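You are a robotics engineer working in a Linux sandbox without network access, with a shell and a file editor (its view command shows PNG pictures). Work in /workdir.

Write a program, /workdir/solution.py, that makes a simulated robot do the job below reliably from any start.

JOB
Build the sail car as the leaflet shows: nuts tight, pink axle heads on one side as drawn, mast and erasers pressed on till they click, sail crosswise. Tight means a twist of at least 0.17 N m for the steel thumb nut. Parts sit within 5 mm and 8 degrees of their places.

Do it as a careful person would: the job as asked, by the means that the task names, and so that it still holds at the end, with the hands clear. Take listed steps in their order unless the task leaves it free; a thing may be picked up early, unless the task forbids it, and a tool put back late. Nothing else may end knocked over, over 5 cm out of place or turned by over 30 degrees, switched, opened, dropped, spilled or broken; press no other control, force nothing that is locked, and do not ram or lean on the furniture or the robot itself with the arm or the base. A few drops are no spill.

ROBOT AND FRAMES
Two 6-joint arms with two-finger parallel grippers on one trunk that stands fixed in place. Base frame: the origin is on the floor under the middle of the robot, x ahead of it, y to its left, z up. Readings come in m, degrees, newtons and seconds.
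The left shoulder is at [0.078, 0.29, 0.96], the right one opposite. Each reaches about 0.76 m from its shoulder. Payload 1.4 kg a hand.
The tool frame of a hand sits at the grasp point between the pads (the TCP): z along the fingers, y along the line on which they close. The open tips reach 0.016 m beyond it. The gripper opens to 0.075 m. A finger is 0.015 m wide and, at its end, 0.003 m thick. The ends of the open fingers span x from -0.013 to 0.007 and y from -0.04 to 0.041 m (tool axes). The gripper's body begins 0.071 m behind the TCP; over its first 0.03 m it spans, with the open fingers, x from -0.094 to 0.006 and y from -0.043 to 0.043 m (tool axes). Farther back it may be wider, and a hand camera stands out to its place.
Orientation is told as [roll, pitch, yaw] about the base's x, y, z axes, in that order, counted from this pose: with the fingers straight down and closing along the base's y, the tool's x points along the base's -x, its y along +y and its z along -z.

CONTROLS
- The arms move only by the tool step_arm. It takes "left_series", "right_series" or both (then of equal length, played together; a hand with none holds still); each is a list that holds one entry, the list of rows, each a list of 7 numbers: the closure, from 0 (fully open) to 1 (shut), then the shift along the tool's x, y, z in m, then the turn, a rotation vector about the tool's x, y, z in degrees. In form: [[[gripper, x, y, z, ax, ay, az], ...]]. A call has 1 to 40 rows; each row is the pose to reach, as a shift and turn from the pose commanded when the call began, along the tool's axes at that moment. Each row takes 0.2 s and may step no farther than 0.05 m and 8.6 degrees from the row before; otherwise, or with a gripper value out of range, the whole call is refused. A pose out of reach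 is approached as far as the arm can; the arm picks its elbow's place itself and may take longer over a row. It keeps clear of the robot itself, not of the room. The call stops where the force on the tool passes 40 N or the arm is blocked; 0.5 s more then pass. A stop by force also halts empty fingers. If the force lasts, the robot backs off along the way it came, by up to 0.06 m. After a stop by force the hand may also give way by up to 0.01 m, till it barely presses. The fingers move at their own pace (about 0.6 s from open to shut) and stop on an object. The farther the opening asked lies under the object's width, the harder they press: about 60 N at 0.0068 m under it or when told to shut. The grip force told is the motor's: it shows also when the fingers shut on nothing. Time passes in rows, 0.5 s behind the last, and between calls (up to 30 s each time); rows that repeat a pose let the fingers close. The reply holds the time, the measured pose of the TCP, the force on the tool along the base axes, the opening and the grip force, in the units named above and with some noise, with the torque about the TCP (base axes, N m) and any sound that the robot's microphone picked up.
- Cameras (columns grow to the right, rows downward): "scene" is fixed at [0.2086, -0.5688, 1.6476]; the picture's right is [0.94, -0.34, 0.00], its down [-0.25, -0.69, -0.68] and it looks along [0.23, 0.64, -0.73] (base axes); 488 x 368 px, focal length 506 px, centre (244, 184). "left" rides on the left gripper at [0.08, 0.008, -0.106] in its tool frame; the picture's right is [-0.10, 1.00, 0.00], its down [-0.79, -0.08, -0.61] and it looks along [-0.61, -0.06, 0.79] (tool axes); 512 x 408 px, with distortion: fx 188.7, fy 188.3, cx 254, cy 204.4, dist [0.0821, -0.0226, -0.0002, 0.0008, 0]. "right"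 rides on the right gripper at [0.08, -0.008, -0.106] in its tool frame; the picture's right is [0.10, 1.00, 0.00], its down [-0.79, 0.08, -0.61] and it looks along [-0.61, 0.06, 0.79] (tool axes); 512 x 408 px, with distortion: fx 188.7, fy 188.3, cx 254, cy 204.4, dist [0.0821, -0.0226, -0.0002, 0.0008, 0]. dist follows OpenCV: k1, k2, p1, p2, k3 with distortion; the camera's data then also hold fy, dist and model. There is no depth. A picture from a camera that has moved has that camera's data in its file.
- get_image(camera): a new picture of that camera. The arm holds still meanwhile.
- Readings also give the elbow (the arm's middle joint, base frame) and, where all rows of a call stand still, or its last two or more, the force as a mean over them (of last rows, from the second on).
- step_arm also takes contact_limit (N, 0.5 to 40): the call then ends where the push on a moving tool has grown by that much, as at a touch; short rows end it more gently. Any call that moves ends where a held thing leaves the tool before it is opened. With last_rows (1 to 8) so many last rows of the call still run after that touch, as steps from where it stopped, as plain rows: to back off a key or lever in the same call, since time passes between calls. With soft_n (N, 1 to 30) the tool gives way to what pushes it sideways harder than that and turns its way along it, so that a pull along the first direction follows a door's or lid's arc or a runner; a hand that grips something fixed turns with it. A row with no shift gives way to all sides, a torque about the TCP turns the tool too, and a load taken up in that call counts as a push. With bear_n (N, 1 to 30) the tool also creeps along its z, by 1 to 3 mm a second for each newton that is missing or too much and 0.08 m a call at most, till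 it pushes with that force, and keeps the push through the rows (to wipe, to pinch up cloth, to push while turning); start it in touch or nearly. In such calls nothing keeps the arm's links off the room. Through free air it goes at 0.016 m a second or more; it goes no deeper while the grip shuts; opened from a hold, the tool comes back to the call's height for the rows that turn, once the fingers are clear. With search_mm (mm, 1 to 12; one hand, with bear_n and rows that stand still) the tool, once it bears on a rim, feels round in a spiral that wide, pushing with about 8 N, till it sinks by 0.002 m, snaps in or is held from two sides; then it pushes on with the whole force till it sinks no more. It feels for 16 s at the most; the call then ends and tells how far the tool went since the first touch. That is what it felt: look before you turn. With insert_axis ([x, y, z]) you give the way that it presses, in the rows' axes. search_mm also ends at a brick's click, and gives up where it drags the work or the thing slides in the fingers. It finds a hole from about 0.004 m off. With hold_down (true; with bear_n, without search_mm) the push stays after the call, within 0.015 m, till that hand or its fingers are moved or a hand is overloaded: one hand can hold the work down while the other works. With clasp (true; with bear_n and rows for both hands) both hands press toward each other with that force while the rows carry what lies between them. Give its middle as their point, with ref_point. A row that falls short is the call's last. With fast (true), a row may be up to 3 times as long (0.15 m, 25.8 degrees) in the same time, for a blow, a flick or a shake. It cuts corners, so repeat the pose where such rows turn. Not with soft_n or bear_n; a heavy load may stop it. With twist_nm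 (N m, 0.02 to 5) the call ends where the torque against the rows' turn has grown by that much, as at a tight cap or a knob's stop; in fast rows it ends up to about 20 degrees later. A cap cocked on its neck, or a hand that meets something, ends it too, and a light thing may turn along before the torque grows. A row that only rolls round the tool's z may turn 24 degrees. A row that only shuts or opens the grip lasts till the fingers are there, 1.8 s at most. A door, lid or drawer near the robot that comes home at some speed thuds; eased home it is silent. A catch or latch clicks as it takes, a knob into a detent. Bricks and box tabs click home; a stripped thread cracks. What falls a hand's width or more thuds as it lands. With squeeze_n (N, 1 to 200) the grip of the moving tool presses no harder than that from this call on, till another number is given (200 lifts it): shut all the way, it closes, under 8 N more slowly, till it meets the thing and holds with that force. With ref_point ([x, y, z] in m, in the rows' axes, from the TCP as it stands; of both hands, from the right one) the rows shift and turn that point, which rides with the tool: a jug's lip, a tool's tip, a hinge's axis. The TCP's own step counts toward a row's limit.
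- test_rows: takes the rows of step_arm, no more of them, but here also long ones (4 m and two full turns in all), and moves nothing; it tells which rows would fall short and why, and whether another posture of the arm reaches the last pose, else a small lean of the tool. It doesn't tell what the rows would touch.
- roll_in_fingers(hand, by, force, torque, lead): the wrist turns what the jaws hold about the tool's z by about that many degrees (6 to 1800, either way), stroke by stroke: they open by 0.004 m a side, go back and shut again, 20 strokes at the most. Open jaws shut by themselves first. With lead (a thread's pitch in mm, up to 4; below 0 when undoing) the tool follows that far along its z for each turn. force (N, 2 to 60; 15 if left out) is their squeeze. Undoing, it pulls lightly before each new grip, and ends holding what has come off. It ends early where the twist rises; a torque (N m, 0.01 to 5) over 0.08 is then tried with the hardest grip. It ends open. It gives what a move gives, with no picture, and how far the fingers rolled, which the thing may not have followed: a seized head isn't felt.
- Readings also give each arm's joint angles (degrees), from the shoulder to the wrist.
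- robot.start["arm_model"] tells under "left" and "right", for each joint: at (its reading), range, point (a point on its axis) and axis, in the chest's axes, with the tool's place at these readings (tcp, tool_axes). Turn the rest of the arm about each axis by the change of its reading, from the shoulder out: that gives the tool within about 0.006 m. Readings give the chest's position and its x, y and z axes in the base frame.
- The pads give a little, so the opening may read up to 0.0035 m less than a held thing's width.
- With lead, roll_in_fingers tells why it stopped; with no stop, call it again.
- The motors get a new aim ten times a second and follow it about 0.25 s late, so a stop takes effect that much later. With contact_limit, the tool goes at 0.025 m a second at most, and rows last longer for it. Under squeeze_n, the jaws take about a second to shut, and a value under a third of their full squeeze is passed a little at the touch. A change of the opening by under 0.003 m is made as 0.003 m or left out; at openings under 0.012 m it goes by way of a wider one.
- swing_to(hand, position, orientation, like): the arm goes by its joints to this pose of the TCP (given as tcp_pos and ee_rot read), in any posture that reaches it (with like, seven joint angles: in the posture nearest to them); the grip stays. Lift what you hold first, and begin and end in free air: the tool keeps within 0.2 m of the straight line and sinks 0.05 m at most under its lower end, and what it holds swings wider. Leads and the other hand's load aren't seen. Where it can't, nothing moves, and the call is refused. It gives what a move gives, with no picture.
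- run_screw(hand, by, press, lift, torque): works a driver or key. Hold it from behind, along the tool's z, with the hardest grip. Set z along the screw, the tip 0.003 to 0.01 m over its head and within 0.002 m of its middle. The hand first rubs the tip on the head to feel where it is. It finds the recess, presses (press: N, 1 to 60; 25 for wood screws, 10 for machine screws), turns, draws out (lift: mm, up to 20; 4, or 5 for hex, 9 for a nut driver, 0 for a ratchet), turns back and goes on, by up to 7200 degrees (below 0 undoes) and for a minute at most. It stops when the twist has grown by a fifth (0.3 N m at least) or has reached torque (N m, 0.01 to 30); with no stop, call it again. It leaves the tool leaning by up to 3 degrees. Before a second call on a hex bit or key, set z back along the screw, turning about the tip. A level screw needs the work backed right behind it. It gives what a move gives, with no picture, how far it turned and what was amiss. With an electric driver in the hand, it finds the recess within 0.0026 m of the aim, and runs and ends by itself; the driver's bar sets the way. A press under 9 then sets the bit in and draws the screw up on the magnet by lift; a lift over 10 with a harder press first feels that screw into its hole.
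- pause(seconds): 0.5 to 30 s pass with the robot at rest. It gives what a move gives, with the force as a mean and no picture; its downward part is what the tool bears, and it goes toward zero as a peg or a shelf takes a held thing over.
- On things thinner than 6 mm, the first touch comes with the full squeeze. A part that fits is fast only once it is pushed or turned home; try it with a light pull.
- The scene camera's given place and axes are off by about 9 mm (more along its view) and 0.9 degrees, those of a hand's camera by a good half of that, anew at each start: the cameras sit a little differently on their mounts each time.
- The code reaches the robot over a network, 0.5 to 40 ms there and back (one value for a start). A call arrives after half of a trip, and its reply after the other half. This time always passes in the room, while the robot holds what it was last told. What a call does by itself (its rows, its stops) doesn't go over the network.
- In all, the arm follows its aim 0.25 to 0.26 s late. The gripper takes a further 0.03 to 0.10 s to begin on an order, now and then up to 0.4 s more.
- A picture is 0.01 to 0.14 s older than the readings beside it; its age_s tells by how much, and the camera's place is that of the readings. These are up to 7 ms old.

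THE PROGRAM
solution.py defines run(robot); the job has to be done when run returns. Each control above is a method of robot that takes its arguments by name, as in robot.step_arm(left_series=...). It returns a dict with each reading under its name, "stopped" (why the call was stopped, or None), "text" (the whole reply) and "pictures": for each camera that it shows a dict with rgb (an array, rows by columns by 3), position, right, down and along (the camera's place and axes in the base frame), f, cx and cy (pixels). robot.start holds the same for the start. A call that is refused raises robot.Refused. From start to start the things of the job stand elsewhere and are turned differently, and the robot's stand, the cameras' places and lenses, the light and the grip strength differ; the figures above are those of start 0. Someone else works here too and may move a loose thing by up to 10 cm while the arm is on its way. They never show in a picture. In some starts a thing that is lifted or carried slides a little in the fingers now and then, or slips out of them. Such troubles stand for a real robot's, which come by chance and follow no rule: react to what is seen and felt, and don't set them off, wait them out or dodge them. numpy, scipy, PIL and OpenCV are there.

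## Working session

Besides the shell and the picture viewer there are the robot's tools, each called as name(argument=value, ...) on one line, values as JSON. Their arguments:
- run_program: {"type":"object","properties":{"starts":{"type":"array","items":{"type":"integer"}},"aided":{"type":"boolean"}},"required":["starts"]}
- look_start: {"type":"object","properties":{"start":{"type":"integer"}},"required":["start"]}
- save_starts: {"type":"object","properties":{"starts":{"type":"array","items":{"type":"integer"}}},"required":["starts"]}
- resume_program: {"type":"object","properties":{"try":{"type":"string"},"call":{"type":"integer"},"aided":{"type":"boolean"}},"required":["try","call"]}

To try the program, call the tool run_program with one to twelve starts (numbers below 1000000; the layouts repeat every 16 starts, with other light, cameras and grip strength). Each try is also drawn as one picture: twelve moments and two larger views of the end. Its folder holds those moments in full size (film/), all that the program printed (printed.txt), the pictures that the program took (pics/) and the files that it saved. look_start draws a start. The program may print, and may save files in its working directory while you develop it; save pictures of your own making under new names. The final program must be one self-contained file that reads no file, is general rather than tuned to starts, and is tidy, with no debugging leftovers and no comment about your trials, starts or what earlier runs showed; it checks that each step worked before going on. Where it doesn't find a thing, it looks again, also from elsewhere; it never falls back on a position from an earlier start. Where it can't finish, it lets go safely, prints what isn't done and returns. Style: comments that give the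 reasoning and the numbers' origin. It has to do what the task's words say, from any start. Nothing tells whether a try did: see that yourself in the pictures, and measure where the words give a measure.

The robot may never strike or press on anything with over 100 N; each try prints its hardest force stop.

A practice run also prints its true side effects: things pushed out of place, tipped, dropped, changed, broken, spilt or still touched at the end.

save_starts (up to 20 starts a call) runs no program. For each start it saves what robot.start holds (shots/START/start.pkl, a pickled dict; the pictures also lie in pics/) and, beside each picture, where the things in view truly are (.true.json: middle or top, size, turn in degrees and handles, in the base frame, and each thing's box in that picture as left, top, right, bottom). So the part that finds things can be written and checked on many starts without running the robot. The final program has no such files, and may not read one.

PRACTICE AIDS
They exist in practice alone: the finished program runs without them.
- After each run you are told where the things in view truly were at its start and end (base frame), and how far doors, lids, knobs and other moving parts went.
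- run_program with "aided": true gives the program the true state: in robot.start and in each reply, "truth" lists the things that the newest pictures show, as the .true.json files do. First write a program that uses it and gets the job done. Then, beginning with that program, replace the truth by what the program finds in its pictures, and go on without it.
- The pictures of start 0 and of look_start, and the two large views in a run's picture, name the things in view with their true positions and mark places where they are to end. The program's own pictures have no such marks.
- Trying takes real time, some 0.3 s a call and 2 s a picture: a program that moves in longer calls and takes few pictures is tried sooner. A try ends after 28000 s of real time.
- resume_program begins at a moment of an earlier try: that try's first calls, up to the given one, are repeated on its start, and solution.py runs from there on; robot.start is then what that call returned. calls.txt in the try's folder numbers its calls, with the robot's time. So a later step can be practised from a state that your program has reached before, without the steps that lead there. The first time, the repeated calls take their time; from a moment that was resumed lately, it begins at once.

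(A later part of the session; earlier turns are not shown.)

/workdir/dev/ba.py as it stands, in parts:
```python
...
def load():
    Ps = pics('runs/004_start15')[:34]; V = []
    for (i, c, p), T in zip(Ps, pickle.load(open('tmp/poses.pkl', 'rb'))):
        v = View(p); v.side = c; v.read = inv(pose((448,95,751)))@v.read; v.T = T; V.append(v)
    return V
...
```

run_program(starts=[138,139,140,141,142,143,144,145,146,147,148,149], aided=false)

```text
start 138: the program ran to its end; ended at 994 s after 570 calls; force stops 0; side effects: none; picture: runs/034_start138/film.png
truly, at the start (base frame, m): yellow axle pencil middle [0.378, 0.285, 0.768], turned -12.0 degrees; blue car wheel middle [0.498, 0.235, 0.776], turned 0.0 degrees; blue car wheel middle [0.473, -0.145, 0.776], turned 0.0 degrees; yellow axle pencil middle [0.618, 0.285, 0.768], turned -12.0 degrees; blue car wheel middle [0.498, 0.315, 0.776], turned 0.0 degrees; blue car wheel middle [0.473, -0.225, 0.776], turned 0.0 degrees; green car deck middle [0.383, -0.21, 0.763], turned 0.0 degrees; striped card sail middle [0.618, -0.23, 0.788], turned -90.0 degrees; white hub eraser middle [0.548, -0.145, 0.759], turned 90.0 degrees; white hub eraser middle [0.548, -0.225, 0.759], turned 90.0 degrees; steel thumb nut middle [0.373, 0.15, 0.758], turned 90.0 degrees; steel thumb nut middle [0.36, 0.045, 0.758], turned -147.0 degrees; purple mast pencil middle [0.618, -0.125, 0.832], turned -90.0 degrees; orange mast eraser middle [0.573, 0.122, 0.759], turned -32.0 degrees; car chassis middle [0.515, 0.045, 0.784], turned -90.0 degrees; sail car kit board middle [0.498, 0.045, 0.759], turned -90.0 degrees
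truly, at the end (base frame, m): blue car wheel middle [0.557, 0.092, 0.777], turned -1.0 degrees; blue car wheel middle [0.555, -0.002, 0.777], turned -1.0 degrees; blue car wheel middle [0.439, 0.092, 0.776], turned 179.0 degrees; blue car wheel middle [0.439, -0.003, 0.776], turned 0.0 degrees; green car deck middle [0.498, 0.046, 0.787], turned -90.0 degrees; striped card sail middle [0.601, 0.045, 0.866], turned -91.0 degrees; white hub eraser middle [0.554, -0.034, 0.777], turned 0.0 degrees; white hub eraser middle [0.439, -0.033, 0.777], turned 0.0 degrees; steel thumb nut middle [0.526, 0.045, 0.798], turned 64.0 degrees; steel thumb nut middle [0.47, 0.045, 0.798], turned -70.0 degrees; purple mast pencil middle [0.601, 0.045, 0.849], turned -141.0 degrees; orange mast eraser middle [0.601, 0.045, 0.923], turned -160.0 degrees; car chassis middle [0.515, 0.045, 0.784], turned -90.0 degrees; sail car kit board middle [0.498, 0.045, 0.759], turned -90.0 degrees
The sail car is built.

start 139: the program ran to its end; ended at 996 s after 553 calls; force stops 0; side effects: none; picture: runs/034_start139/film.png
truly, at the start (base frame, m): yellow axle pencil middle [0.378, 0.235, 0.768], turned -12.0 degrees; blue car wheel middle [0.498, 0.185, 0.776], turned 0.0 degrees; blue car wheel middle [0.473, -0.195, 0.776], turned 0.0 degrees; yellow axle pencil middle [0.618, 0.235, 0.768], turned -12.0 degrees; blue car wheel middle [0.498, 0.265, 0.776], turned 0.0 degrees; blue car wheel middle [0.473, -0.275, 0.776], turned 0.0 degrees; green car deck middle [0.383, -0.26, 0.763], turned 0.0 degrees; striped card sail middle [0.618, -0.28, 0.788], turned -90.0 degrees; white hub eraser middle [0.548, -0.195, 0.759], turned 90.0 degrees; white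 hub eraser middle [0.548, -0.275, 0.759], turned 90.0 degrees; steel thumb nut middle [0.362, 0.02, 0.758], turned -104.0 degrees; steel thumb nut middle [0.373, -0.12, 0.758], turned 90.0 degrees; purple mast pencil middle [0.618, -0.175, 0.832], turned -90.0 degrees; orange mast eraser middle [0.521, -0.07, 0.759], turned -7.0 degrees; car chassis middle [0.516, -0.005, 0.784], turned -90.0 degrees; sail car kit board middle [0.498, -0.005, 0.759], turned -90.0 degrees
truly, at the end (base frame, m): blue car wheel middle [0.557, 0.042, 0.776], turned -1.0 degrees; blue car wheel middle [0.556, -0.053, 0.776], turned -1.0 degrees; blue car wheel middle [0.441, 0.042, 0.776], turned -1.0 degrees; blue car wheel middle [0.44, -0.051, 0.776], turned -180.0 degrees; green car deck middle [0.499, -0.005, 0.787], turned -91.0 degrees; striped card sail middle [0.602, -0.006, 0.866], turned 87.0 degrees; white hub eraser middle [0.555, -0.085, 0.777], turned -1.0 degrees; white hub eraser middle [0.439, -0.085, 0.777], turned -1.0 degrees; steel thumb nut middle [0.47, -0.004, 0.798], turned -140.0 degrees; steel thumb nut middle [0.526, -0.005, 0.798], turned 86.0 degrees; purple mast pencil middle [0.601, -0.006, 0.849], turned -51.0 degrees; orange mast eraser middle [0.601, -0.006, 0.923], turned -100.0 degrees; car chassis middle [0.516, -0.005, 0.784], turned -91.0 degrees; sail car kit board middle [0.498, -0.005, 0.759], turned -90.0 degrees
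At the rear nut: the nut is no longer where it was.
The sail car is built.

start 140: the program ran to its end; ended at 1013 s after 556 calls; force stops 0; side effects: none; picture: runs/034_start140/film.png
truly, at the start (base frame, m): yellow axle pencil middle [0.378, 0.335, 0.768], turned -12.0 degrees; blue car wheel middle [0.498, 0.285, 0.776], turned 0.0 degrees; blue car wheel middle [0.473, -0.095, 0.776], turned 0.0 degrees; yellow axle pencil middle [0.618, 0.335, 0.768], turned -12.0 degrees; blue car wheel middle [0.498, 0.365, 0.776], turned 0.0 degrees; blue car wheel middle [0.473, -0.175, 0.776], turned 0.0 degrees; green car deck middle [0.383, -0.16, 0.763], turned 0.0 degrees; striped card sail middle [0.618, -0.18, 0.788], turned -90.0 degrees; white hub eraser middle [0.548, -0.095, 0.759], turned 90.0 degrees; white hub eraser middle [0.548, -0.175, 0.759], turned 90.0 degrees; steel thumb nut middle [0.377, 0.123, 0.758], turned -107.0 degrees; steel thumb nut middle [0.357, 0.022, 0.758], turned -78.0 degrees; purple mast pencil middle [0.618, -0.075, 0.832], turned -90.0 degrees; orange mast eraser middle [0.582, -0.053, 0.759], turned 90.0 degrees; car chassis middle [0.515, 0.095, 0.784], turned -90.0 degrees; sail car kit board middle [0.498, 0.095, 0.759], turned -90.0 degrees
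truly, at the end (base frame, m): blue car wheel middle [0.555, 0.142, 0.776], turned 71.0 degrees; blue car wheel middle [0.555, 0.047, 0.776], turned 0.0 degrees; blue car wheel middle [0.44, 0.142, 0.776], turned 180.0 degrees; blue car wheel middle [0.44, 0.049, 0.776], turned 0.0 degrees; green car deck middle [0.498, 0.096, 0.787], turned 90.0 degrees; striped card sail middle [0.602, 0.095, 0.866], turned -91.0 degrees; white hub eraser middle [0.555, 0.018, 0.777], turned 0.0 degrees; white hub eraser middle [0.44, 0.02, 0.777], turned 0.0 degrees; steel thumb nut middle [0.47, 0.095, 0.798], turned -142.0 degrees; steel thumb nut middle [0.526, 0.095, 0.798], turned -74.0 degrees; purple mast pencil middle [0.601, 0.095, 0.849], turned -130.0 degrees; orange mast eraser middle [0.601, 0.095, 0.923], turned -171.0 degrees; car chassis middle [0.515, 0.095, 0.784], turned -90.0 degrees; sail car kit board middle [0.498, 0.095, 0.759], turned -90.0 degrees
At the left rear wheel: stopped in row 6 (left hand): the held thing left the tool; the commanded pose is now the measured one.
The sail car is built.

start 141: the program ran to its end; ended at 1151 s after 636 calls; force stops 0; side effects: none; picture: runs/034_start141/film.png
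truly, at the start (base frame, m): yellow axle pencil middle [0.328, 0.335, 0.768], turned -13.0 degrees; blue car wheel middle [0.448, 0.285, 0.776], turned 0.0 degrees; blue car wheel middle [0.423, -0.095, 0.776], turned 0.0 degrees; yellow axle pencil middle [0.568, 0.335, 0.768], turned -13.0 degrees; blue car wheel middle [0.448, 0.365, 0.776], turned 0.0 degrees; blue car wheel middle [0.423, -0.175, 0.776], turned 0.0 degrees; green car deck middle [0.333, -0.16, 0.763], turned 0.0 degrees; striped card sail middle [0.568, -0.18, 0.788], turned -90.0 degrees; white hub eraser middle [0.498, -0.095, 0.759], turned 90.0 degrees; white hub eraser middle [0.498, -0.175, 0.759], turned 90.0 degrees; steel thumb nut middle [0.301, 0.022, 0.758], turned -169.0 degrees; steel thumb nut middle [0.267, 0.119, 0.747], turned -119.0 degrees; purple mast pencil middle [0.568, -0.075, 0.832], turned -90.0 degrees; orange mast eraser middle [0.611, 0.068, 0.754], turned 14.0 degrees; car chassis middle [0.465, 0.095, 0.784], turned -90.0 degrees; sail car kit board middle [0.448, 0.095, 0.759], turned -90.0 degrees
truly, at the end (base frame, m): blue car wheel middle [0.506, 0.141, 0.776], turned 0.0 degrees; blue car wheel middle [0.506, 0.048, 0.776], turned 0.0 degrees; blue car wheel middle [0.391, 0.142, 0.776], turned -1.0 degrees; blue car wheel middle [0.39, 0.047, 0.776], turned -1.0 degrees; green car deck middle [0.449, 0.095, 0.787], turned 90.0 degrees; striped card sail middle [0.552, 0.094, 0.866], turned -92.0 degrees; white hub eraser middle [0.506, 0.015, 0.777], turned 0.0 degrees; white hub eraser middle [0.389, 0.017, 0.777], turned 179.0 degrees; steel thumb nut middle [0.42, 0.095, 0.798], turned -172.0 degrees; steel thumb nut middle [0.476, 0.095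, 0.798], turned 15.0 degrees; purple mast pencil middle [0.551, 0.094, 0.849], turned -40.0 degrees; orange mast eraser middle [0.551, 0.094, 0.923], turned 154.0 degrees; car chassis middle [0.466, 0.095, 0.784], turned -90.0 degrees; sail car kit board middle [0.448, 0.095, 0.759], turned -90.0 degrees
At making room: the mast eraser is not between the pads.
The sail car is built.

start 142: the program ran to its end; ended at 1006 s after 552 calls; force stops 0; side effects: none; picture: runs/034_start142/film.png
truly, at the start (base frame, m): yellow axle pencil middle [0.328, 0.385, 0.768], turned -13.0 degrees; blue car wheel middle [0.448, 0.335, 0.776], turned 0.0 degrees; blue car wheel middle [0.423, -0.045, 0.776], turned 0.0 degrees; yellow axle pencil middle [0.568, 0.385, 0.768], turned -13.0 degrees; blue car wheel middle [0.448, 0.415, 0.776], turned 0.0 degrees; blue car wheel middle [0.423, -0.125, 0.776], turned 0.0 degrees; green car deck middle [0.333, -0.11, 0.763], turned 0.0 degrees; striped card sail middle [0.568, -0.13, 0.788], turned -90.0 degrees; white hub eraser middle [0.498, -0.045, 0.759], turned 90.0 degrees; white hub eraser middle [0.498, -0.125, 0.759], turned 90.0 degrees; steel thumb nut middle [0.289, 0.176, 0.751], turned -90.0 degrees; steel thumb nut middle [0.325, 0.085, 0.758], turned 7.0 degrees; purple mast pencil middle [0.568, -0.025, 0.832], turned -90.0 degrees; orange mast eraser middle [0.333, 0.141, 0.759], turned 120.0 degrees; car chassis middle [0.465, 0.145, 0.784], turned -90.0 degrees; sail car kit board middle [0.448, 0.145, 0.759], turned -90.0 degrees
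truly, at the end (base frame, m): yellow axle pencil middle [0.391, 0.139, 0.777], turned 0.0 degrees; blue car wheel middle [0.507, 0.191, 0.776], turned -1.0 degrees; blue car wheel middle [0.506, 0.097, 0.776], turned -1.0 degrees; yellow axle pencil middle [0.506, 0.138, 0.777], turned -1.0 degrees; blue car wheel middle [0.391, 0.192, 0.776], turned -1.0 degrees; blue car wheel middle [0.39, 0.097, 0.776], turned 179.0 degrees; green car deck middle [0.449, 0.145, 0.787], turned 89.0 degrees; striped card sail middle [0.552, 0.144, 0.866], turned -91.0 degrees; white hub eraser middle [0.505, 0.065, 0.777], turned -1.0 degrees; white hub eraser middle [0.39, 0.066, 0.777], turned 0.0 degrees; steel thumb nut middle [0.476, 0.145, 0.798], turned 127.0 degrees; steel thumb nut middle [0.42, 0.145, 0.798], turned 4.0 degrees; purple mast pencil middle [0.551, 0.144, 0.849], turned -81.0 degrees; orange mast eraser middle [0.551, 0.144, 0.923], turned 99.0 degrees; car chassis middle [0.466, 0.145, 0.784], turned -91.0 degrees; sail car kit board middle [0.448, 0.145, 0.759], turned -90.0 degrees
At the front nut: the nut is no longer where it was.
The sail car is built.

start 143: the program ran to its end; ended at 867 s after 474 calls; force stops 0; side effects: none; picture: runs/034_start143/film.png
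truly, at the start (base frame, m): yellow axle pencil middle [0.328, 0.335, 0.768], turned -12.0 degrees; blue car wheel middle [0.448, 0.285, 0.776], turned 0.0 degrees; blue car wheel middle [0.423, -0.095, 0.776], turned 0.0 degrees; yellow axle pencil middle [0.568, 0.335, 0.768], turned -12.0 degrees; blue car wheel middle [0.448, 0.365, 0.776], turned 0.0 degrees; blue car wheel middle [0.423, -0.175, 0.776], turned 0.0 degrees; green car deck middle [0.333, -0.16, 0.763], turned 0.0 degrees; striped card sail middle [0.568, -0.18, 0.788], turned -90.0 degrees; white hub eraser middle [0.498, -0.095, 0.759], turned 90.0 degrees; white hub eraser middle [0.498, -0.175, 0.759], turned 90.0 degrees; steel thumb nut middle [0.316, 0.146, 0.758], turned -75.0 degrees; steel thumb nut middle [0.317, 0.081, 0.758], turned -175.0 degrees; purple mast pencil middle [0.568, -0.075, 0.832], turned -90.0 degrees; orange mast eraser middle [0.563, 0.154, 0.759], turned 73.0 degrees; car chassis middle [0.465, 0.095, 0.784], turned -90.0 degrees; sail car kit board middle [0.448, 0.095, 0.759], turned -90.0 degrees
truly, at the end (base frame, m): yellow axle pencil middle [0.39, 0.091, 0.777], turned 0.0 degrees; blue car wheel middle [0.506, 0.141, 0.776], turned 0.0 degrees; blue car wheel middle [0.506, 0.047, 0.776], turned 0.0 degrees; yellow axle pencil middle [0.506, 0.088, 0.777], turned 0.0 degrees; blue car wheel middle [0.39, 0.141, 0.776], turned 0.0 degrees; blue car wheel middle [0.39, 0.049, 0.776], turned 0.0 degrees; green car deck middle [0.447, 0.095, 0.787], turned 91.0 degrees; striped card sail middle [0.552, 0.095, 0.866], turned -91.0 degrees; white hub eraser middle [0.506, 0.015, 0.777], turned 0.0 degrees; white hub eraser middle [0.389, 0.018, 0.777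], turned 0.0 degrees; steel thumb nut middle [0.476, 0.095, 0.798], turned -168.0 degrees; steel thumb nut middle [0.42, 0.095, 0.798], turned 170.0 degrees; purple mast pencil middle [0.551, 0.095, 0.849], turned -40.0 degrees; orange mast eraser middle [0.551, 0.095, 0.923], turned 117.0 degrees; car chassis middle [0.465, 0.095, 0.784], turned -90.0 degrees; sail car kit board middle [0.448, 0.095, 0.759], turned -90.0 degrees
The sail car is built.

start 144: the program ran to its end; ended at 961 s after 532 calls; force stops 0; side effects: none; picture: runs/034_start144/film.png
truly, at the start (base frame, m): yellow axle pencil middle [0.378, 0.335, 0.768], turned -13.0 degrees; blue car wheel middle [0.498, 0.285, 0.776], turned 0.0 degrees; blue car wheel middle [0.473, -0.095, 0.776], turned 0.0 degrees; yellow axle pencil middle [0.618, 0.335, 0.768], turned -13.0 degrees; blue car wheel middle [0.498, 0.365, 0.776], turned 0.0 degrees; blue car wheel middle [0.473, -0.175, 0.776], turned 0.0 degrees; green car deck middle [0.383, -0.16, 0.763], turned 0.0 degrees; striped card sail middle [0.618, -0.18, 0.788], turned -90.0 degrees; white hub eraser middle [0.548, -0.095, 0.759], turned 90.0 degrees; white hub eraser middle [0.548, -0.175, 0.759], turned 90.0 degrees; steel thumb nut middle [0.357, 0.118, 0.758], turned -87.0 degrees; steel thumb nut middle [0.339, 0.057, 0.752], turned 176.0 degrees; purple mast pencil middle [0.618, -0.075, 0.832], turned -90.0 degrees; orange mast eraser middle [0.483, 0.02, 0.759], turned 169.0 degrees; car chassis middle [0.515, 0.095, 0.784], turned -90.0 degrees; sail car kit board middle [0.498, 0.095, 0.759], turned -90.0 degrees
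truly, at the end (base frame, m): yellow axle pencil middle [0.439, 0.091, 0.777], turned 0.0 degrees; blue car wheel middle [0.556, 0.142, 0.776], turned 0.0 degrees; blue car wheel middle [0.556, 0.047, 0.776], turned 0.0 degrees; yellow axle pencil middle [0.556, 0.09, 0.777], turned 0.0 degrees; blue car wheel middle [0.439, 0.143, 0.776], turned 0.0 degrees; blue car wheel middle [0.439, 0.048, 0.776], turned -1.0 degrees; green car deck middle [0.497, 0.096, 0.787], turned 90.0 degrees; striped card sail middle [0.601, 0.095, 0.866], turned -91.0 degrees; white hub eraser middle [0.556, 0.018, 0.777], turned 0.0 degrees; white hub eraser middle [0.439, 0.018, 0.777], turned 180.0 degrees; steel thumb nut middle [0.47, 0.096, 0.798], turned -160.0 degrees; steel thumb nut middle [0.526, 0.096, 0.798], turned -145.0 degrees; purple mast pencil middle [0.601, 0.096, 0.849], turned -121.0 degrees; orange mast eraser middle [0.601, 0.096, 0.923], turned 119.0 degrees; car chassis middle [0.515, 0.096, 0.784], turned -90.0 degrees; sail car kit board middle [0.498, 0.095, 0.759], turned -90.0 degrees
The sail car is built.

start 145: the program ran to its end; ended at 954 s after 524 calls; force stops 0; side effects: none; picture: runs/034_start145/film.png
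truly, at the start (base frame, m): yellow axle pencil middle [0.378, 0.285, 0.768], turned -12.0 degrees; blue car wheel middle [0.498, 0.235, 0.776], turned 0.0 degrees; blue car wheel middle [0.473, -0.145, 0.776], turned 0.0 degrees; yellow axle pencil middle [0.618, 0.285, 0.768], turned -12.0 degrees; blue car wheel middle [0.498, 0.315, 0.776], turned 0.0 degrees; blue car wheel middle [0.473, -0.225, 0.776], turned 0.0 degrees; green car deck middle [0.383, -0.21, 0.763], turned 0.0 degrees; striped card sail middle [0.618, -0.23, 0.788], turned -90.0 degrees; white hub eraser middle [0.548, -0.145, 0.759], turned 90.0 degrees; white hub eraser middle [0.548, -0.225, 0.759], turned 90.0 degrees; steel thumb nut middle [0.373, 0.15, 0.758], turned 90.0 degrees; steel thumb nut middle [0.375, 0.105, 0.758], turned -62.0 degrees; purple mast pencil middle [0.618, -0.125, 0.832], turned -90.0 degrees; orange mast eraser middle [0.538, 0.12, 0.759], turned -24.0 degrees; car chassis middle [0.515, 0.045, 0.784], turned -90.0 degrees; sail car kit board middle [0.498, 0.045, 0.759], turned -90.0 degrees
truly, at the end (base frame, m): blue car wheel middle [0.556, 0.092, 0.776], turned -1.0 degrees; blue car wheel middle [0.555, -0.002, 0.776], turned -1.0 degrees; blue car wheel middle [0.44, 0.092, 0.776], turned -1.0 degrees; blue car wheel middle [0.439, -0.003, 0.776], turned -1.0 degrees; green car deck middle [0.499, 0.046, 0.787], turned -91.0 degrees; striped card sail middle [0.602, 0.043, 0.866], turned -91.0 degrees; white hub eraser middle [0.554, -0.035, 0.777], turned -1.0 degrees; white hub eraser middle [0.439, -0.033, 0.777], turned -1.0 degrees; steel thumb nut middle [0.526, 0.045, 0.798], turned 66.0 degrees; steel thumb nut middle [0.47, 0.045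, 0.798], turned 17.0 degrees; purple mast pencil middle [0.601, 0.044, 0.849], turned -140.0 degrees; orange mast eraser middle [0.601, 0.044, 0.923], turned 110.0 degrees; car chassis middle [0.516, 0.045, 0.784], turned -91.0 degrees; sail car kit board middle [0.498, 0.045, 0.759], turned -90.0 degrees
At the front nut: something holds the left hand up.
The sail car is built.

start 146: the program ran to its end; ended at 927 s after 522 calls; force stops 0; side effects: none; picture: runs/034_start146/film.png
truly, at the start (base frame, m): yellow axle pencil middle [0.378, 0.335, 0.768], turned -13.0 degrees; blue car wheel middle [0.498, 0.285, 0.776], turned 0.0 degrees; blue car wheel middle [0.473, -0.095, 0.776], turned 0.0 degrees; yellow axle pencil middle [0.618, 0.335, 0.768], turned -13.0 degrees; blue car wheel middle [0.498, 0.365, 0.776], turned 0.0 degrees; blue car wheel middle [0.473, -0.175, 0.776], turned 0.0 degrees; green car deck middle [0.383, -0.16, 0.763], turned 0.0 degrees; striped card sail middle [0.618, -0.18, 0.788], turned -90.0 degrees; white hub eraser middle [0.548, -0.095, 0.759], turned 90.0 degrees; white hub eraser middle [0.548, -0.175, 0.759], turned 90.0 degrees; steel thumb nut middle [0.36, 0.063, 0.758], turned 178.0 degrees; steel thumb nut middle [0.338, 0.016, 0.75], turned -29.0 degrees; purple mast pencil middle [0.618, -0.075, 0.832], turned -90.0 degrees; orange mast eraser middle [0.551, 0.016, 0.759], turned 65.0 degrees; car chassis middle [0.515, 0.095, 0.784], turned -90.0 degrees; sail car kit board middle [0.498, 0.095, 0.759], turned -90.0 degrees
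truly, at the end (base frame, m): yellow axle pencil middle [0.44, 0.09, 0.777], turned 1.0 degrees; blue car wheel middle [0.555, 0.142, 0.776], turned 1.0 degrees; blue car wheel middle [0.557, 0.047, 0.776], turned -179.0 degrees; yellow axle pencil middle [0.556, 0.09, 0.777], turned 66.0 degrees; blue car wheel middle [0.439, 0.142, 0.776], turned -179.0 degrees; blue car wheel middle [0.442, 0.047, 0.776], turned 1.0 degrees; green car deck middle [0.499, 0.096, 0.787], turned 90.0 degrees; striped card sail middle [0.602, 0.096, 0.866], turned -91.0 degrees; white hub eraser middle [0.557, 0.018, 0.777], turned 1.0 degrees; white hub eraser middle [0.442, 0.018, 0.777], turned -179.0 degrees; steel thumb nut middle [0.47, 0.095, 0.798], turned 111.0 degrees; steel thumb nut middle [0.526, 0.095, 0.798], turned 33.0 degrees; purple mast pencil middle [0.601, 0.096, 0.849], turned -130.0 degrees; orange mast eraser middle [0.601, 0.096, 0.923], turned 119.0 degrees; car chassis middle [0.516, 0.095, 0.784], turned -89.0 degrees; sail car kit board middle [0.498, 0.095, 0.759], turned -90.0 degrees
The sail car is built.

start 147: the program ran to its end; ended at 958 s after 545 calls; force stops 0; side effects: none; picture: runs/034_start147/film.png
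truly, at the start (base frame, m): yellow axle pencil middle [0.378, 0.335, 0.768], turned -12.0 degrees; blue car wheel middle [0.498, 0.285, 0.776], turned 0.0 degrees; blue car wheel middle [0.473, -0.095, 0.776], turned 0.0 degrees; yellow axle pencil middle [0.618, 0.335, 0.768], turned -12.0 degrees; blue car wheel middle [0.498, 0.365, 0.776], turned 0.0 degrees; blue car wheel middle [0.473, -0.175, 0.776], turned 0.0 degrees; green car deck middle [0.383, -0.16, 0.763], turned 0.0 degrees; striped card sail middle [0.618, -0.18, 0.788], turned -90.0 degrees; white hub eraser middle [0.548, -0.095, 0.759], turned 90.0 degrees; white hub eraser middle [0.548, -0.175, 0.759], turned 90.0 degrees; steel thumb nut middle [0.369, 0.095, 0.758], turned -169.0 degrees; steel thumb nut middle [0.377, 0.154, 0.758], turned 43.0 degrees; purple mast pencil middle [0.618, -0.075, 0.832], turned -90.0 degrees; orange mast eraser middle [0.548, -0.017, 0.759], turned -29.0 degrees; car chassis middle [0.515, 0.095, 0.784], turned -90.0 degrees; sail car kit board middle [0.498, 0.095, 0.759], turned -90.0 degrees
truly, at the end (base frame, m): blue car wheel middle [0.556, 0.142, 0.776], turned 0.0 degrees; blue car wheel middle [0.556, 0.047, 0.776], turned 0.0 degrees; blue car wheel middle [0.44, 0.142, 0.776], turned 180.0 degrees; blue car wheel middle [0.441, 0.047, 0.776], turned 0.0 degrees; green car deck middle [0.499, 0.096, 0.787], turned 89.0 degrees; striped card sail middle [0.602, 0.094, 0.866], turned -91.0 degrees; white hub eraser middle [0.556, 0.015, 0.777], turned 1.0 degrees; white hub eraser middle [0.441, 0.016, 0.777], turned 0.0 degrees; steel thumb nut middle [0.47, 0.095, 0.798], turned -72.0 degrees; steel thumb nut middle [0.526, 0.095, 0.798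], turned 40.0 degrees; purple mast pencil middle [0.601, 0.094, 0.849], turned -130.0 degrees; orange mast eraser middle [0.601, 0.094, 0.923], turned -152.0 degrees; car chassis middle [0.516, 0.095, 0.784], turned -90.0 degrees; sail car kit board middle [0.498, 0.095, 0.759], turned -90.0 degrees
The sail car is built.

start 148: the program ran to its end; ended at 1097 s after 616 calls; force stops 0; side effects: none; picture: runs/034_start148/film.png
truly, at the start (base frame, m): yellow axle pencil middle [0.378, 0.235, 0.768], turned -12.0 degrees; blue car wheel middle [0.498, 0.185, 0.776], turned 0.0 degrees; blue car wheel middle [0.473, -0.195, 0.776], turned 0.0 degrees; yellow axle pencil middle [0.618, 0.235, 0.768], turned -12.0 degrees; blue car wheel middle [0.498, 0.265, 0.776], turned 0.0 degrees; blue car wheel middle [0.473, -0.275, 0.776], turned 0.0 degrees; green car deck middle [0.383, -0.26, 0.763], turned 0.0 degrees; striped card sail middle [0.618, -0.28, 0.788], turned -90.0 degrees; white hub eraser middle [0.548, -0.195, 0.759], turned 90.0 degrees; white hub eraser middle [0.548, -0.275, 0.759], turned 90.0 degrees; steel thumb nut middle [0.378, 0.034, 0.758], turned 76.0 degrees; steel thumb nut middle [0.373, -0.12, 0.758], turned 90.0 degrees; purple mast pencil middle [0.618, -0.175, 0.832], turned -90.0 degrees; orange mast eraser middle [0.419, -0.083, 0.759], turned 159.0 degrees
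truly, at the end (base frame, m): blue car wheel middle [0.557, 0.041, 0.777], turned 0.0 degrees; blue car wheel middle [0.555, -0.053, 0.777], turned 0.0 degrees; blue car wheel middle [0.441, 0.041, 0.776], turned 180.0 degrees; blue car wheel middle [0.441, -0.053, 0.776], turned -14.0 degrees; green car deck middle [0.497, -0.005, 0.787], turned -90.0 degrees; striped card sail middle [0.602, -0.006, 0.866], turned 89.0 degrees; white hub eraser middle [0.554, -0.085, 0.777], turned -1.0 degrees; white hub eraser middle [0.441, -0.085, 0.777], turned -180.0 degrees; steel thumb nut middle [0.47, -0.005, 0.798], turned 43.0 degrees; steel thumb nut middle [0.526, -0.005, 0.798], turned 99.0 degrees; purple mast pencil middle [0.601, -0.006, 0.849], turned -91.0 degrees; orange mast eraser middle [0.601, -0.006, 0.923], turned 160.0 degrees; car chassis middle [0.516, -0.005, 0.784], turned -90.0 degrees; sail car kit board middle [0.498, -0.005, 0.759], turned -90.0 degrees
At the left rear wheel: stopped in row 6 (left hand): the held thing left the tool; the commanded pose is now the measured one.
The sail car is built.

start 149: the program ran to its end; ended at 976 s after 534 calls; force stops 0; side effects: none; picture: runs/034_start149/film.png
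truly, at the start (base frame, m): yellow axle pencil middle [0.328, 0.285, 0.768], turned -13.0 degrees; blue car wheel middle [0.448, 0.235, 0.776], turned 0.0 degrees; blue car wheel middle [0.423, -0.145, 0.776], turned 0.0 degrees; yellow axle pencil middle [0.568, 0.285, 0.768], turned -13.0 degrees; blue car wheel middle [0.448, 0.315, 0.776], turned 0.0 degrees; blue car wheel middle [0.423, -0.225, 0.776], turned 0.0 degrees; green car deck middle [0.333, -0.21, 0.763], turned 0.0 degrees; striped card sail middle [0.568, -0.23, 0.788], turned -90.0 degrees; white hub eraser middle [0.498, -0.145, 0.759], turned 90.0 degrees; white hub eraser middle [0.498, -0.225, 0.759], turned 90.0 degrees; steel thumb nut middle [0.289, 0.142, 0.751], turned -139.0 degrees; steel thumb nut middle [0.303, -0.071, 0.758], turned -99.0 degrees; purple mast pencil middle [0.568, -0.125, 0.832], turned -90.0 degrees; orange mast eraser middle [0.361, -0.028, 0.759], turned 3.0 degrees; car chassis middle [0.465, 0.045, 0.784], turned -90.0 degrees; sail car kit board middle [0.448, 0.045, 0.759], turned -90.0 degrees
truly, at the end (base frame, m): yellow axle pencil middle [0.391, 0.04, 0.777], turned -1.0 degrees; blue car wheel middle [0.506, 0.091, 0.776], turned 0.0 degrees; blue car wheel middle [0.505, -0.002, 0.776], turned 0.0 degrees; yellow axle pencil middle [0.506, 0.037, 0.777], turned 0.0 degrees; blue car wheel middle [0.391, 0.092, 0.776], turned -1.0 degrees; blue car wheel middle [0.39, -0.002, 0.776], turned -1.0 degrees; green car deck middle [0.448, 0.045, 0.787], turned -91.0 degrees; striped card sail middle [0.552, 0.044, 0.866], turned -91.0 degrees; white hub eraser middle [0.505, -0.035, 0.777], turned 0.0 degrees; white hub eraser middle [0.39, -0.033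, 0.777], turned -1.0 degrees; steel thumb nut middle [0.476, 0.045, 0.798], turned 47.0 degrees; steel thumb nut middle [0.42, 0.045, 0.798], turned 16.0 degrees; purple mast pencil middle [0.551, 0.044, 0.849], turned -100.0 degrees; orange mast eraser middle [0.551, 0.044, 0.923], turned 169.0 degrees; car chassis middle [0.466, 0.045, 0.784], turned -90.0 degrees; sail car kit board middle [0.448, 0.045, 0.759], turned -90.0 degrees
The sail car is built.
```

```bash
cd /workdir && ls runs/034_start140/film runs/034_start140/pics | tail -30; grep -n "roll_in" runs/034_start140/calls.txt | cut -c1-600 | head; grep -n -i "click" runs/034_start140/calls.txt | cut -c1-400 | head; head -c 1500 runs/034_start140/calls.txt
```

```text
530_right.json
530_right.png
537_right.json
537_right.png
539_left.json
539_left.png
540_right.json
540_right.png
553_right.json
553_right.png
556_left.json
556_left.png
564_left.json
564_left.png
568_right.json
568_right.png
575_right.json
575_right.png
581_right.json
581_right.png
584_left.json
584_left.png
591_left.json
591_left.png
594_left.json
594_left.png
595_right.json
595_right.png
609_left.json
609_left.png
1 0.9 s swing_to
2 1.7 s swing_to
3 3.8 s step_arm
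4 3.9 s get_image
5 11.7 s step_arm
6 15.4 s step_arm
7 15.4 s get_image
8 18.9 s step_arm
9 21.7 s step_arm
10 21.8 s get_image
11 25.6 s step_arm
12 25.6 s get_image
13 30.5 s step_arm
14 35.5 s step_arm
15 35.5 s get_image
16 42.9 s step_arm
17 47.1 s step_arm
18 47.1 s get_image
19 49.2 s step_arm
20 50.3 s step_arm
21 52.1 s step_arm
22 53.2 s step_arm
23 54.4 s step_arm
24 55.5 s step_arm
25 56.7 s step_arm
26 58.6 s step_arm
27 60.4 s step_arm
28 64.9 s step_arm
29 64.9 s get_image
30 66.9 s step_arm
31 68.6 s step_arm
32 70.4 s step_arm
33 71.1 s step_arm
34 72.1 s step_arm
35 74.0 s step_arm
36 74.1 s get_image
37 78.6 s step_arm
38 78.6 s get_image
39 80.6 s step_arm
40 81.8 s step_arm
41 83.4 s step_arm
42 84.5 s step_arm
43 85.7 s step_arm
44 87.5 s step_arm
45 89.8 s step_arm
46 89.8 s get_image
47 91.5 s step_arm
48 92.6 s step_arm
49 96.6 s step_arm
50 97.5 s step_arm
51 98.5 s step_arm
52 100.5 s step_arm
53 100.5 s get_image
54 107.3 s step_arm
55 107.4 s get_image
56 108.9 s step_arm
57 112.5 s step_arm
58 116.5 s step_arm
59 120.3 s step_arm
60 124.0 s step_arm
61 128.0 s step_arm
62 131.8 s step_arm
63 135.6 s step_arm
64 139.3 s step_arm
65 143.2 s step_arm
66 147.8 s step_arm
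67 151.7 s step_arm
68 153.1 s step_arm
69 153.1 s get_image
70 156.9 s step_arm
71 160.6 s step_arm
72 164.8 s step_arm
73 168.6 s step_arm
74 172.4 s step_arm
75 176.2 s step_arm
76 180.4 s step_arm
77 184.2 s step_arm
78 188.0 s 
```

View /workdir/runs/034_start140/film.png

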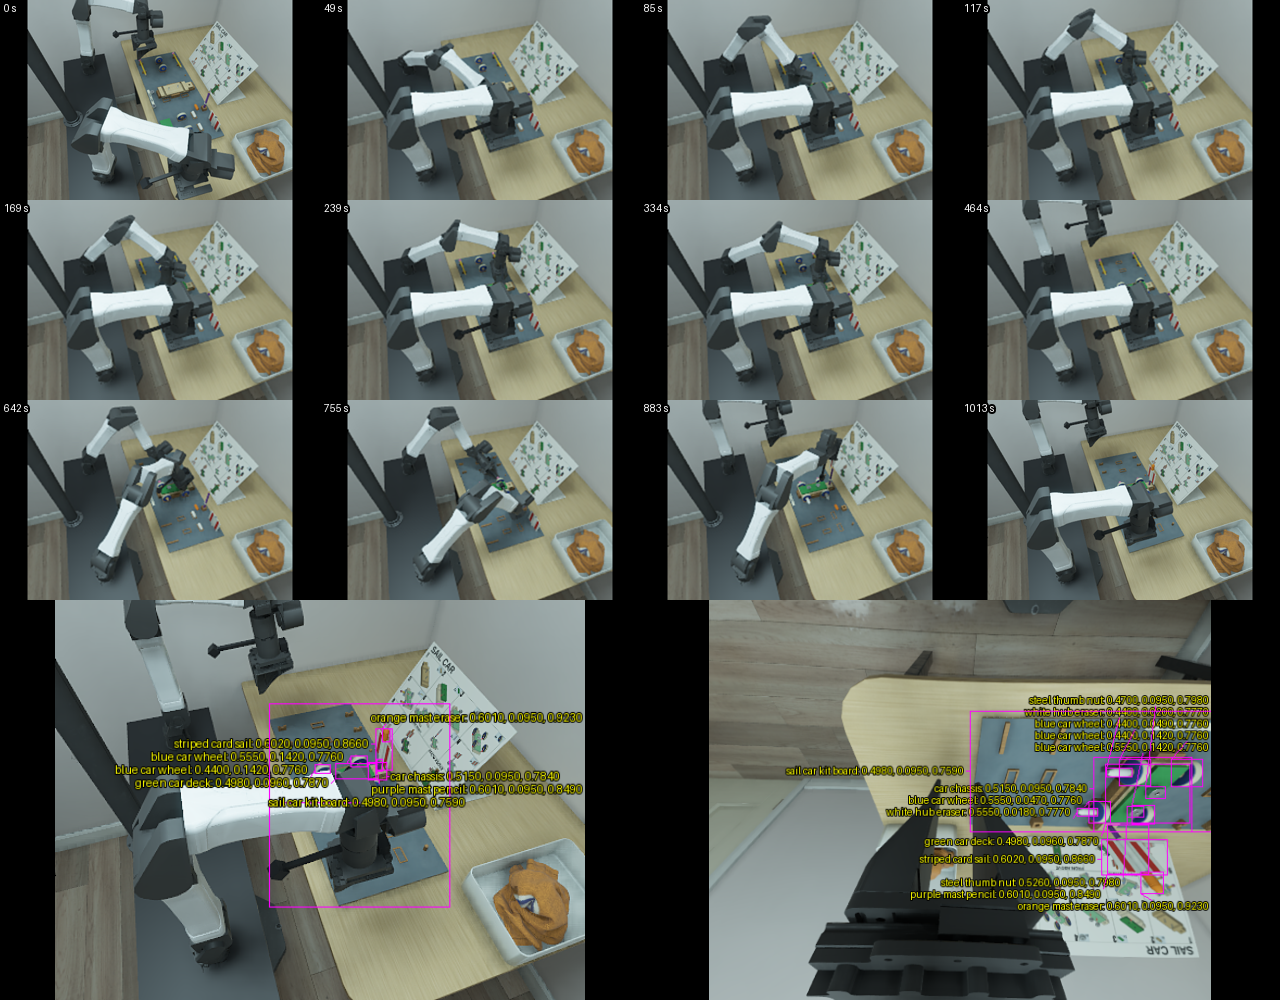

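```bash
cd /workdir && cat > /tmp/ends.py <<'E'
import glob, json, numpy as np, cv2
centre={0:(.498,.095),2:(.498,.095),3:(.498,.095),12:(.498,.095),1:(.498,.045),7:(.498,.045),9:(.498,.045),10:(.498,.045),4:(.498,-.005),11:(.498,-.005),5:(.448,.045),6:(.448,.095),13:(.448,.095),15:(.448,.095),8:(.448,-.005),14:(.448,.145)}
tiles=[]
for s in range(138,150):
    fs=sorted(glob.glob(f'runs/034_start{s}/pics/*_left.png'))
    f=fs[-1]; j=json.load(open(f[:-4]+'.json'))
    im=cv2.imread(f)
    p=np.array([*centre[s%16],.785])-np.array(j['position'])
    z=p@j['along']; u=j['cx']+j['f']*(p@j['right'])/z; v=j['cy']+j['f']*(p@j['down'])/z
    r=int(j['f']*.13/z)
    M=np.array([[160/r,0,160-u*160/r],[0,160/r,160-v*160/r]])
    t=cv2.warpAffine(im,M,(320,320),flags=cv2.INTER_CUBIC)
    cv2.putText(t,f'{s} {f.split("/")[-1]}',(4,16),0,.5,(0,255,255),1)
    tiles.append(t)
cv2.imwrite('/tmp/ends034.png',np.vstack([np.hstack(tiles[i:i+4]) for i in (0,4,8)]))
E
python3 /tmp/ends.py; grep -n "def tighten" -A62 solution.py | head -120
```

```text
2507:    def tighten(self, arm, nut, pitch, yaw):
2508-        """
2509-        Turns on in small steps with the hardest grip, and returns the greatest twist. The pads slip on the steel
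2510-        till they bear on its corners, which are 30 degrees apart.
2511-        """
2512-        poses, step = self.around(nut, pitch, yaw - np.arange(0, 46, 2.5)), 0
2513-        self.sweep(arm, NUT_OPEN, poses[:1])
2514-        self.home_in(arm, poses[0], apply(inv(poses[0]), nut.p), 0.8, tries=4)
2515-        self.grip(arm, 0, 200)
2516-        lead, most = arm.aim - arm.flaws.joints(poses[0]), 0
2517-        while step < (len(poses) - 2 if most > LOOSE else 6) and most < TIGHT:
2518-            step += 2 if most < 0.2 else 1
2519-            T = poses[step]
2520-            try:
2521-                self.send({arm: [arm.flaws.joints(T) + lead]})
2522-            except Slip:
2523-                break
2524-            if abs(apply(inv(arm.T), nut.p)[0] - apply(inv(T), nut.p)[0]) > 3 or arm.gap < 21:
2525-                break       # the pads are rolling off
2526-            most = max(most, self.twist(arm, nut))
2527-        self.relax(arm)
2528-        self.grip(arm, NUT_OPEN)
2529-        return most
2530-
2531-    def run_down(self, arm, nut, pitch, yaws):
2532-        """
2533-        Turns the nut with a light grip, four turns at the most, and tells whether it should be seated by now.
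2534-        The picture tells its height to half a turn. Too many turns do no harm: the grip just slips.
2535-        """
2536-        left, stroke = 360 * (nut.p[2] - NUT_SEAT + 1), yaws[0] - yaws[-1]
2537-        for _ in range(int(np.ceil(np.clip(left, 250, 1300) / stroke))):
2538-            self.sweep(arm, NUT_OPEN, self.around(nut, pitch, self.way_back(arm, nut, pitch, yaws, 0)), squeeze_n=200.0)
2539-            try:
2540-                self.sweep(arm, NUT_LIGHT, self.around(nut, pitch, yaws))
2541-            except Slip:
2542-                return True
2543-            nut.T = pose(nut.p - Z * np.clip(stroke / 360, 0, nut.p[2] - NUT_SEAT))
2544-        self.grip(arm, NUT_OPEN)
2545-        return left < 1500
2546-
2547-    def screw_down(self, nut):
2548-        arm, pitch, yaws = self.best_stroke(nut)
2549-        middle, twists = len(yaws) // 2 - 2, []
2550-        self.park(self.other(arm))
2551-        arm.opening, start = NUT_OPEN, self.around(nut, pitch, yaws[:1])[0]
2552-        self.travel(arm, backed_off(start, 25))
2553-        for _ in range(10):
2554-            if not self.look([arm], {nut: spread(0.4, 0.4, 1.5, 0.5, 0.5, 0.5)})[nut]:
2555-                nut.lose()
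2556-                raise Trouble('the nut is not on its stud')
2557-            nut.T = pose(nut.p)
2558-            if (not twists or twists[-1] < LOOSE) and not self.run_down(arm, nut, pitch, yaws):
2559-                continue
2560-            self.sweep(arm, NUT_OPEN, self.around(nut, pitch, self.way_back(arm, nut, pitch, yaws, middle)))
2561-            twists.append(self.tighten(arm, nut, pitch, yaws[middle]))
2562-            if twists[-1] > TIGHT or sum(twist > TIGHT_ENOUGH for twist in twists) > 1:
2563-                break
2564-        else:
2565-            raise Trouble('the nut does not come tight')
2566-        self.glide(arm, backed_off(arm.T, 35), 12)
2567-        self.confirm(arm, nut, self.chassis.T @ pose((np.sign(nut.p[0]) * STUD_X, 0, NUT_SEAT)))
2568-        nut.fast = True
2569-
```

View /tmp/ends034.png

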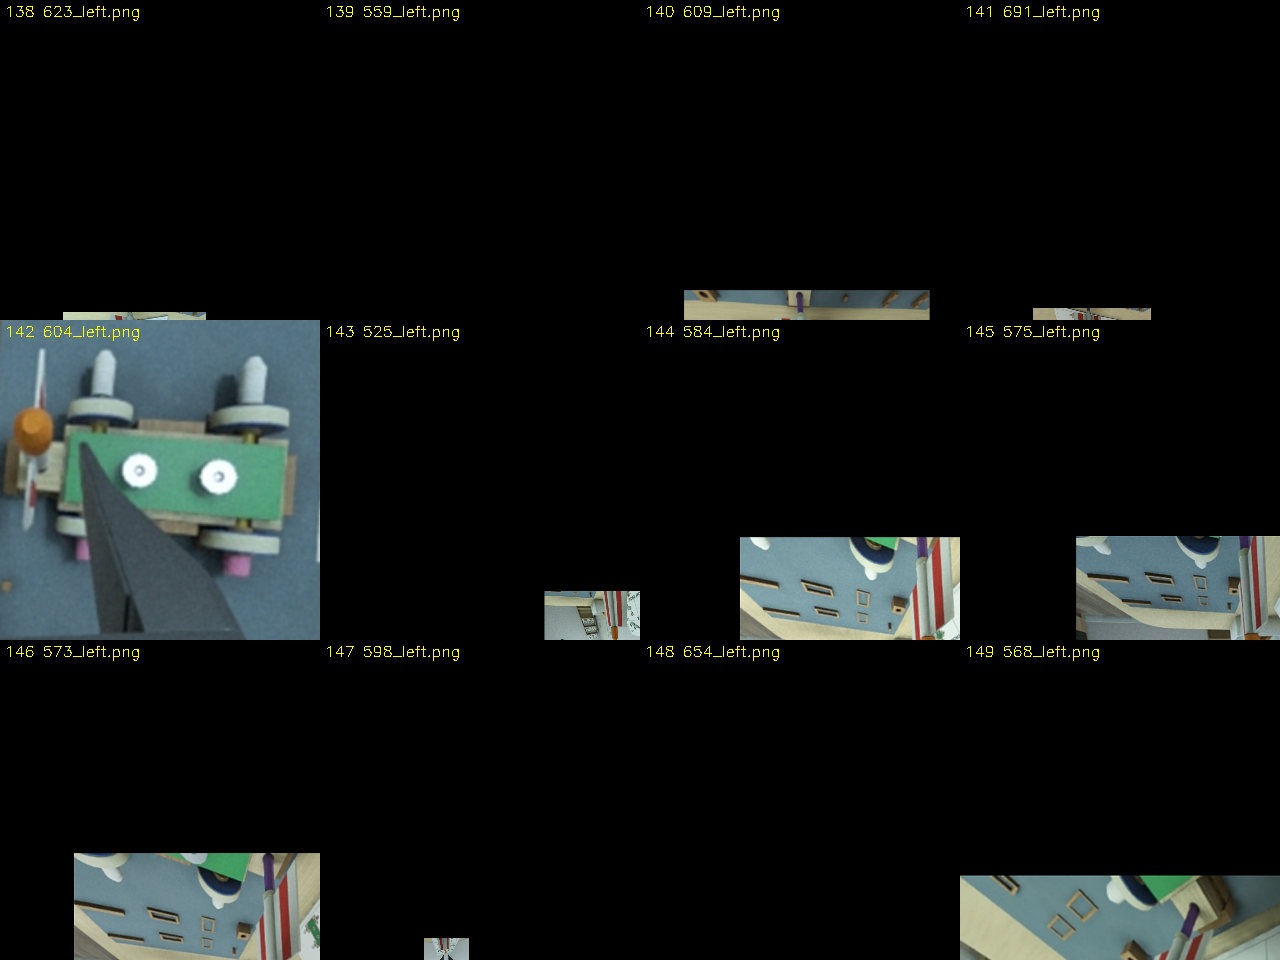

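```bash
cd /workdir && cat > /tmp/ends.py <<'E'
import glob, json, numpy as np, cv2
centre={0:(.498,.095),2:(.498,.095),3:(.498,.095),12:(.498,.095),1:(.498,.045),7:(.498,.045),9:(.498,.045),10:(.498,.045),4:(.498,-.005),11:(.498,-.005),5:(.448,.045),6:(.448,.095),13:(.448,.095),15:(.448,.095),8:(.448,-.005),14:(.448,.145)}
tiles=[]
def proj(j,p):
    p=p-np.array(j['position']); z=p@j['along']
    return j['cx']+j['f']*(p@j['right'])/z, j['cy']+j['f']*(p@j['down'])/z, z
for s in range(138,150):
    fs=sorted(glob.glob(f'runs/034_start{s}/pics/*t.png'))
    c=np.array([*centre[s%16],.78])
    for f in fs[::-1]:
        j=json.load(open(f[:-4]+'.json'))
        P=[proj(j,c+[dx,.065,0]) for dx in(-.058,.058)]
        if all(z>0 and 15<u<497 and 15<v<300 for u,v,z in P): break
    im=cv2.imread(f)
    u,v,z=proj(j,c)
    r=int(j['f']*.125/z)
    M=np.array([[160/r,0,160-u*160/r],[0,160/r,160-v*160/r]])
    t=cv2.warpAffine(im,M,(320,320),flags=cv2.INTER_CUBIC)
    cv2.putText(t,f'{s} {f.split("/")[-1]} of {fs[-1].split("/")[-1][:3]}',(4,16),0,.5,(0,255,255),1)
    tiles.append(t)
cv2.imwrite('/tmp/ends034.png',np.vstack([np.hstack(tiles[i:i+4]) for i in (0,4,8)]))
E
python3 /tmp/ends.py
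```

```text
(no output)
```

View /tmp/ends034.png

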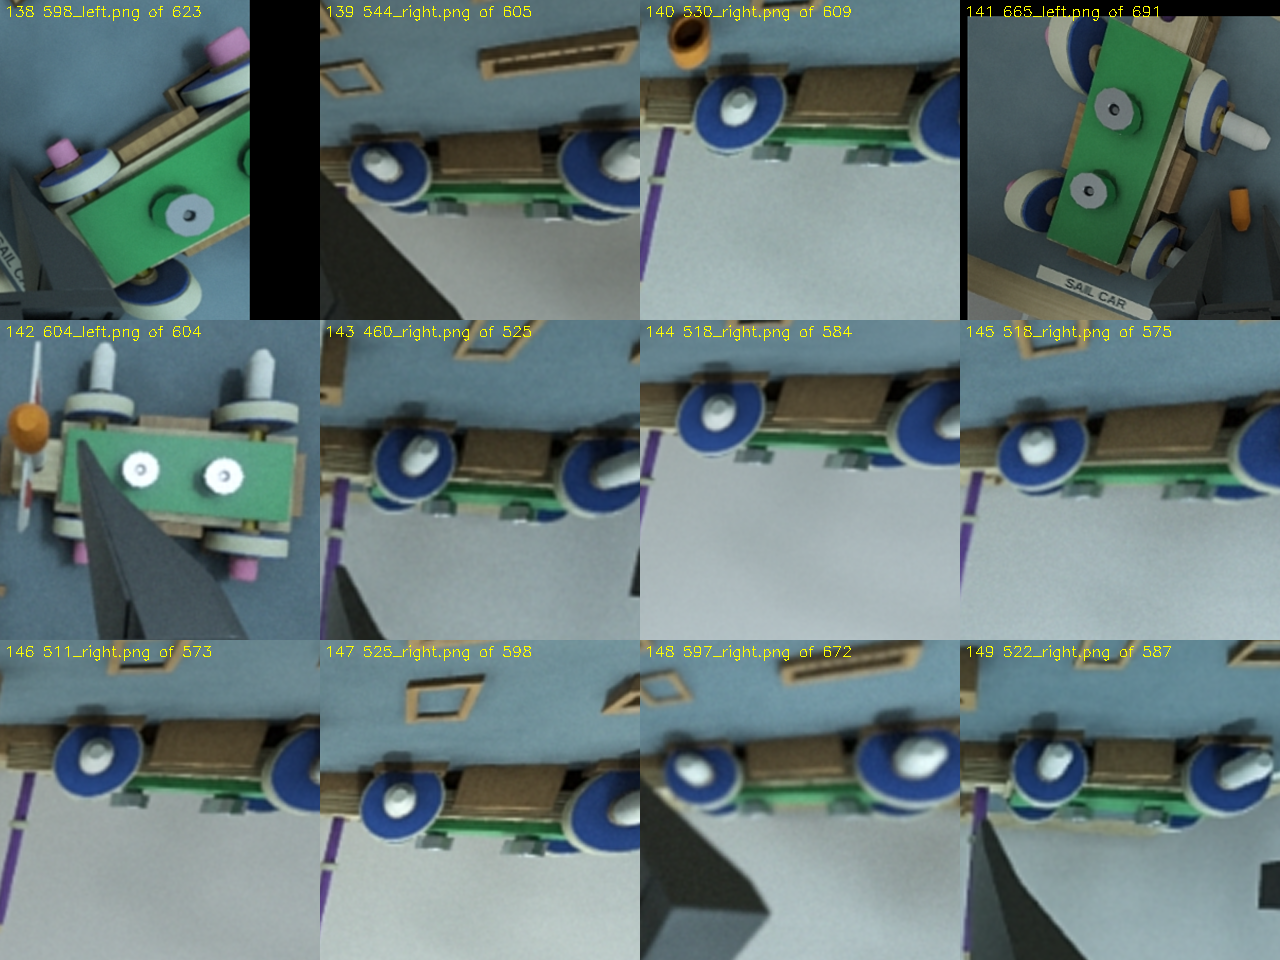

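```bash
cd /workdir && sed -e "s#pics/\*t.png#pics/*left.png#" -e "s#if all(z>0 and 15<u<497 and 15<v<300 for u,v,z in P): break#if all(z>0 and 30<u<482 and 30<v<290 for u,v,z in P) and j['position'][1]>c[1]+.03: break#" -e "s#/tmp/ends034.png#/tmp/ends034b.png#" /tmp/ends.py > /tmp/ends2.py && python3 /tmp/ends2.py; grep -n -i "click" solution.py | head -30
```

```text
7:and checks the result: by a picture, by the click, or by the twist. A step that fails is tried again.
906:    has been seen in its place on the car, and fast when it can't come off: screwed tight, clicked home or on its axle.
1356:            if arm.engaged and arm.load in [*self.hubs, self.mast, self.cap] and ('snap' in sounds or 'click' in sounds):
1879:            # The wrist is the softest: the part is best pressed along a line that passes near it. A click takes
2383:        Presses with one force after the other, till it clicks. backing: the place of the other hand's load, which
2640:        It doesn't click while it is 7 degrees aslant, which it can be between the pads; so both slants are tried.
2652:                raise Trouble('the %s does not click' % arm.load.name)
2767:            raise Trouble('the mast does not click')
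```

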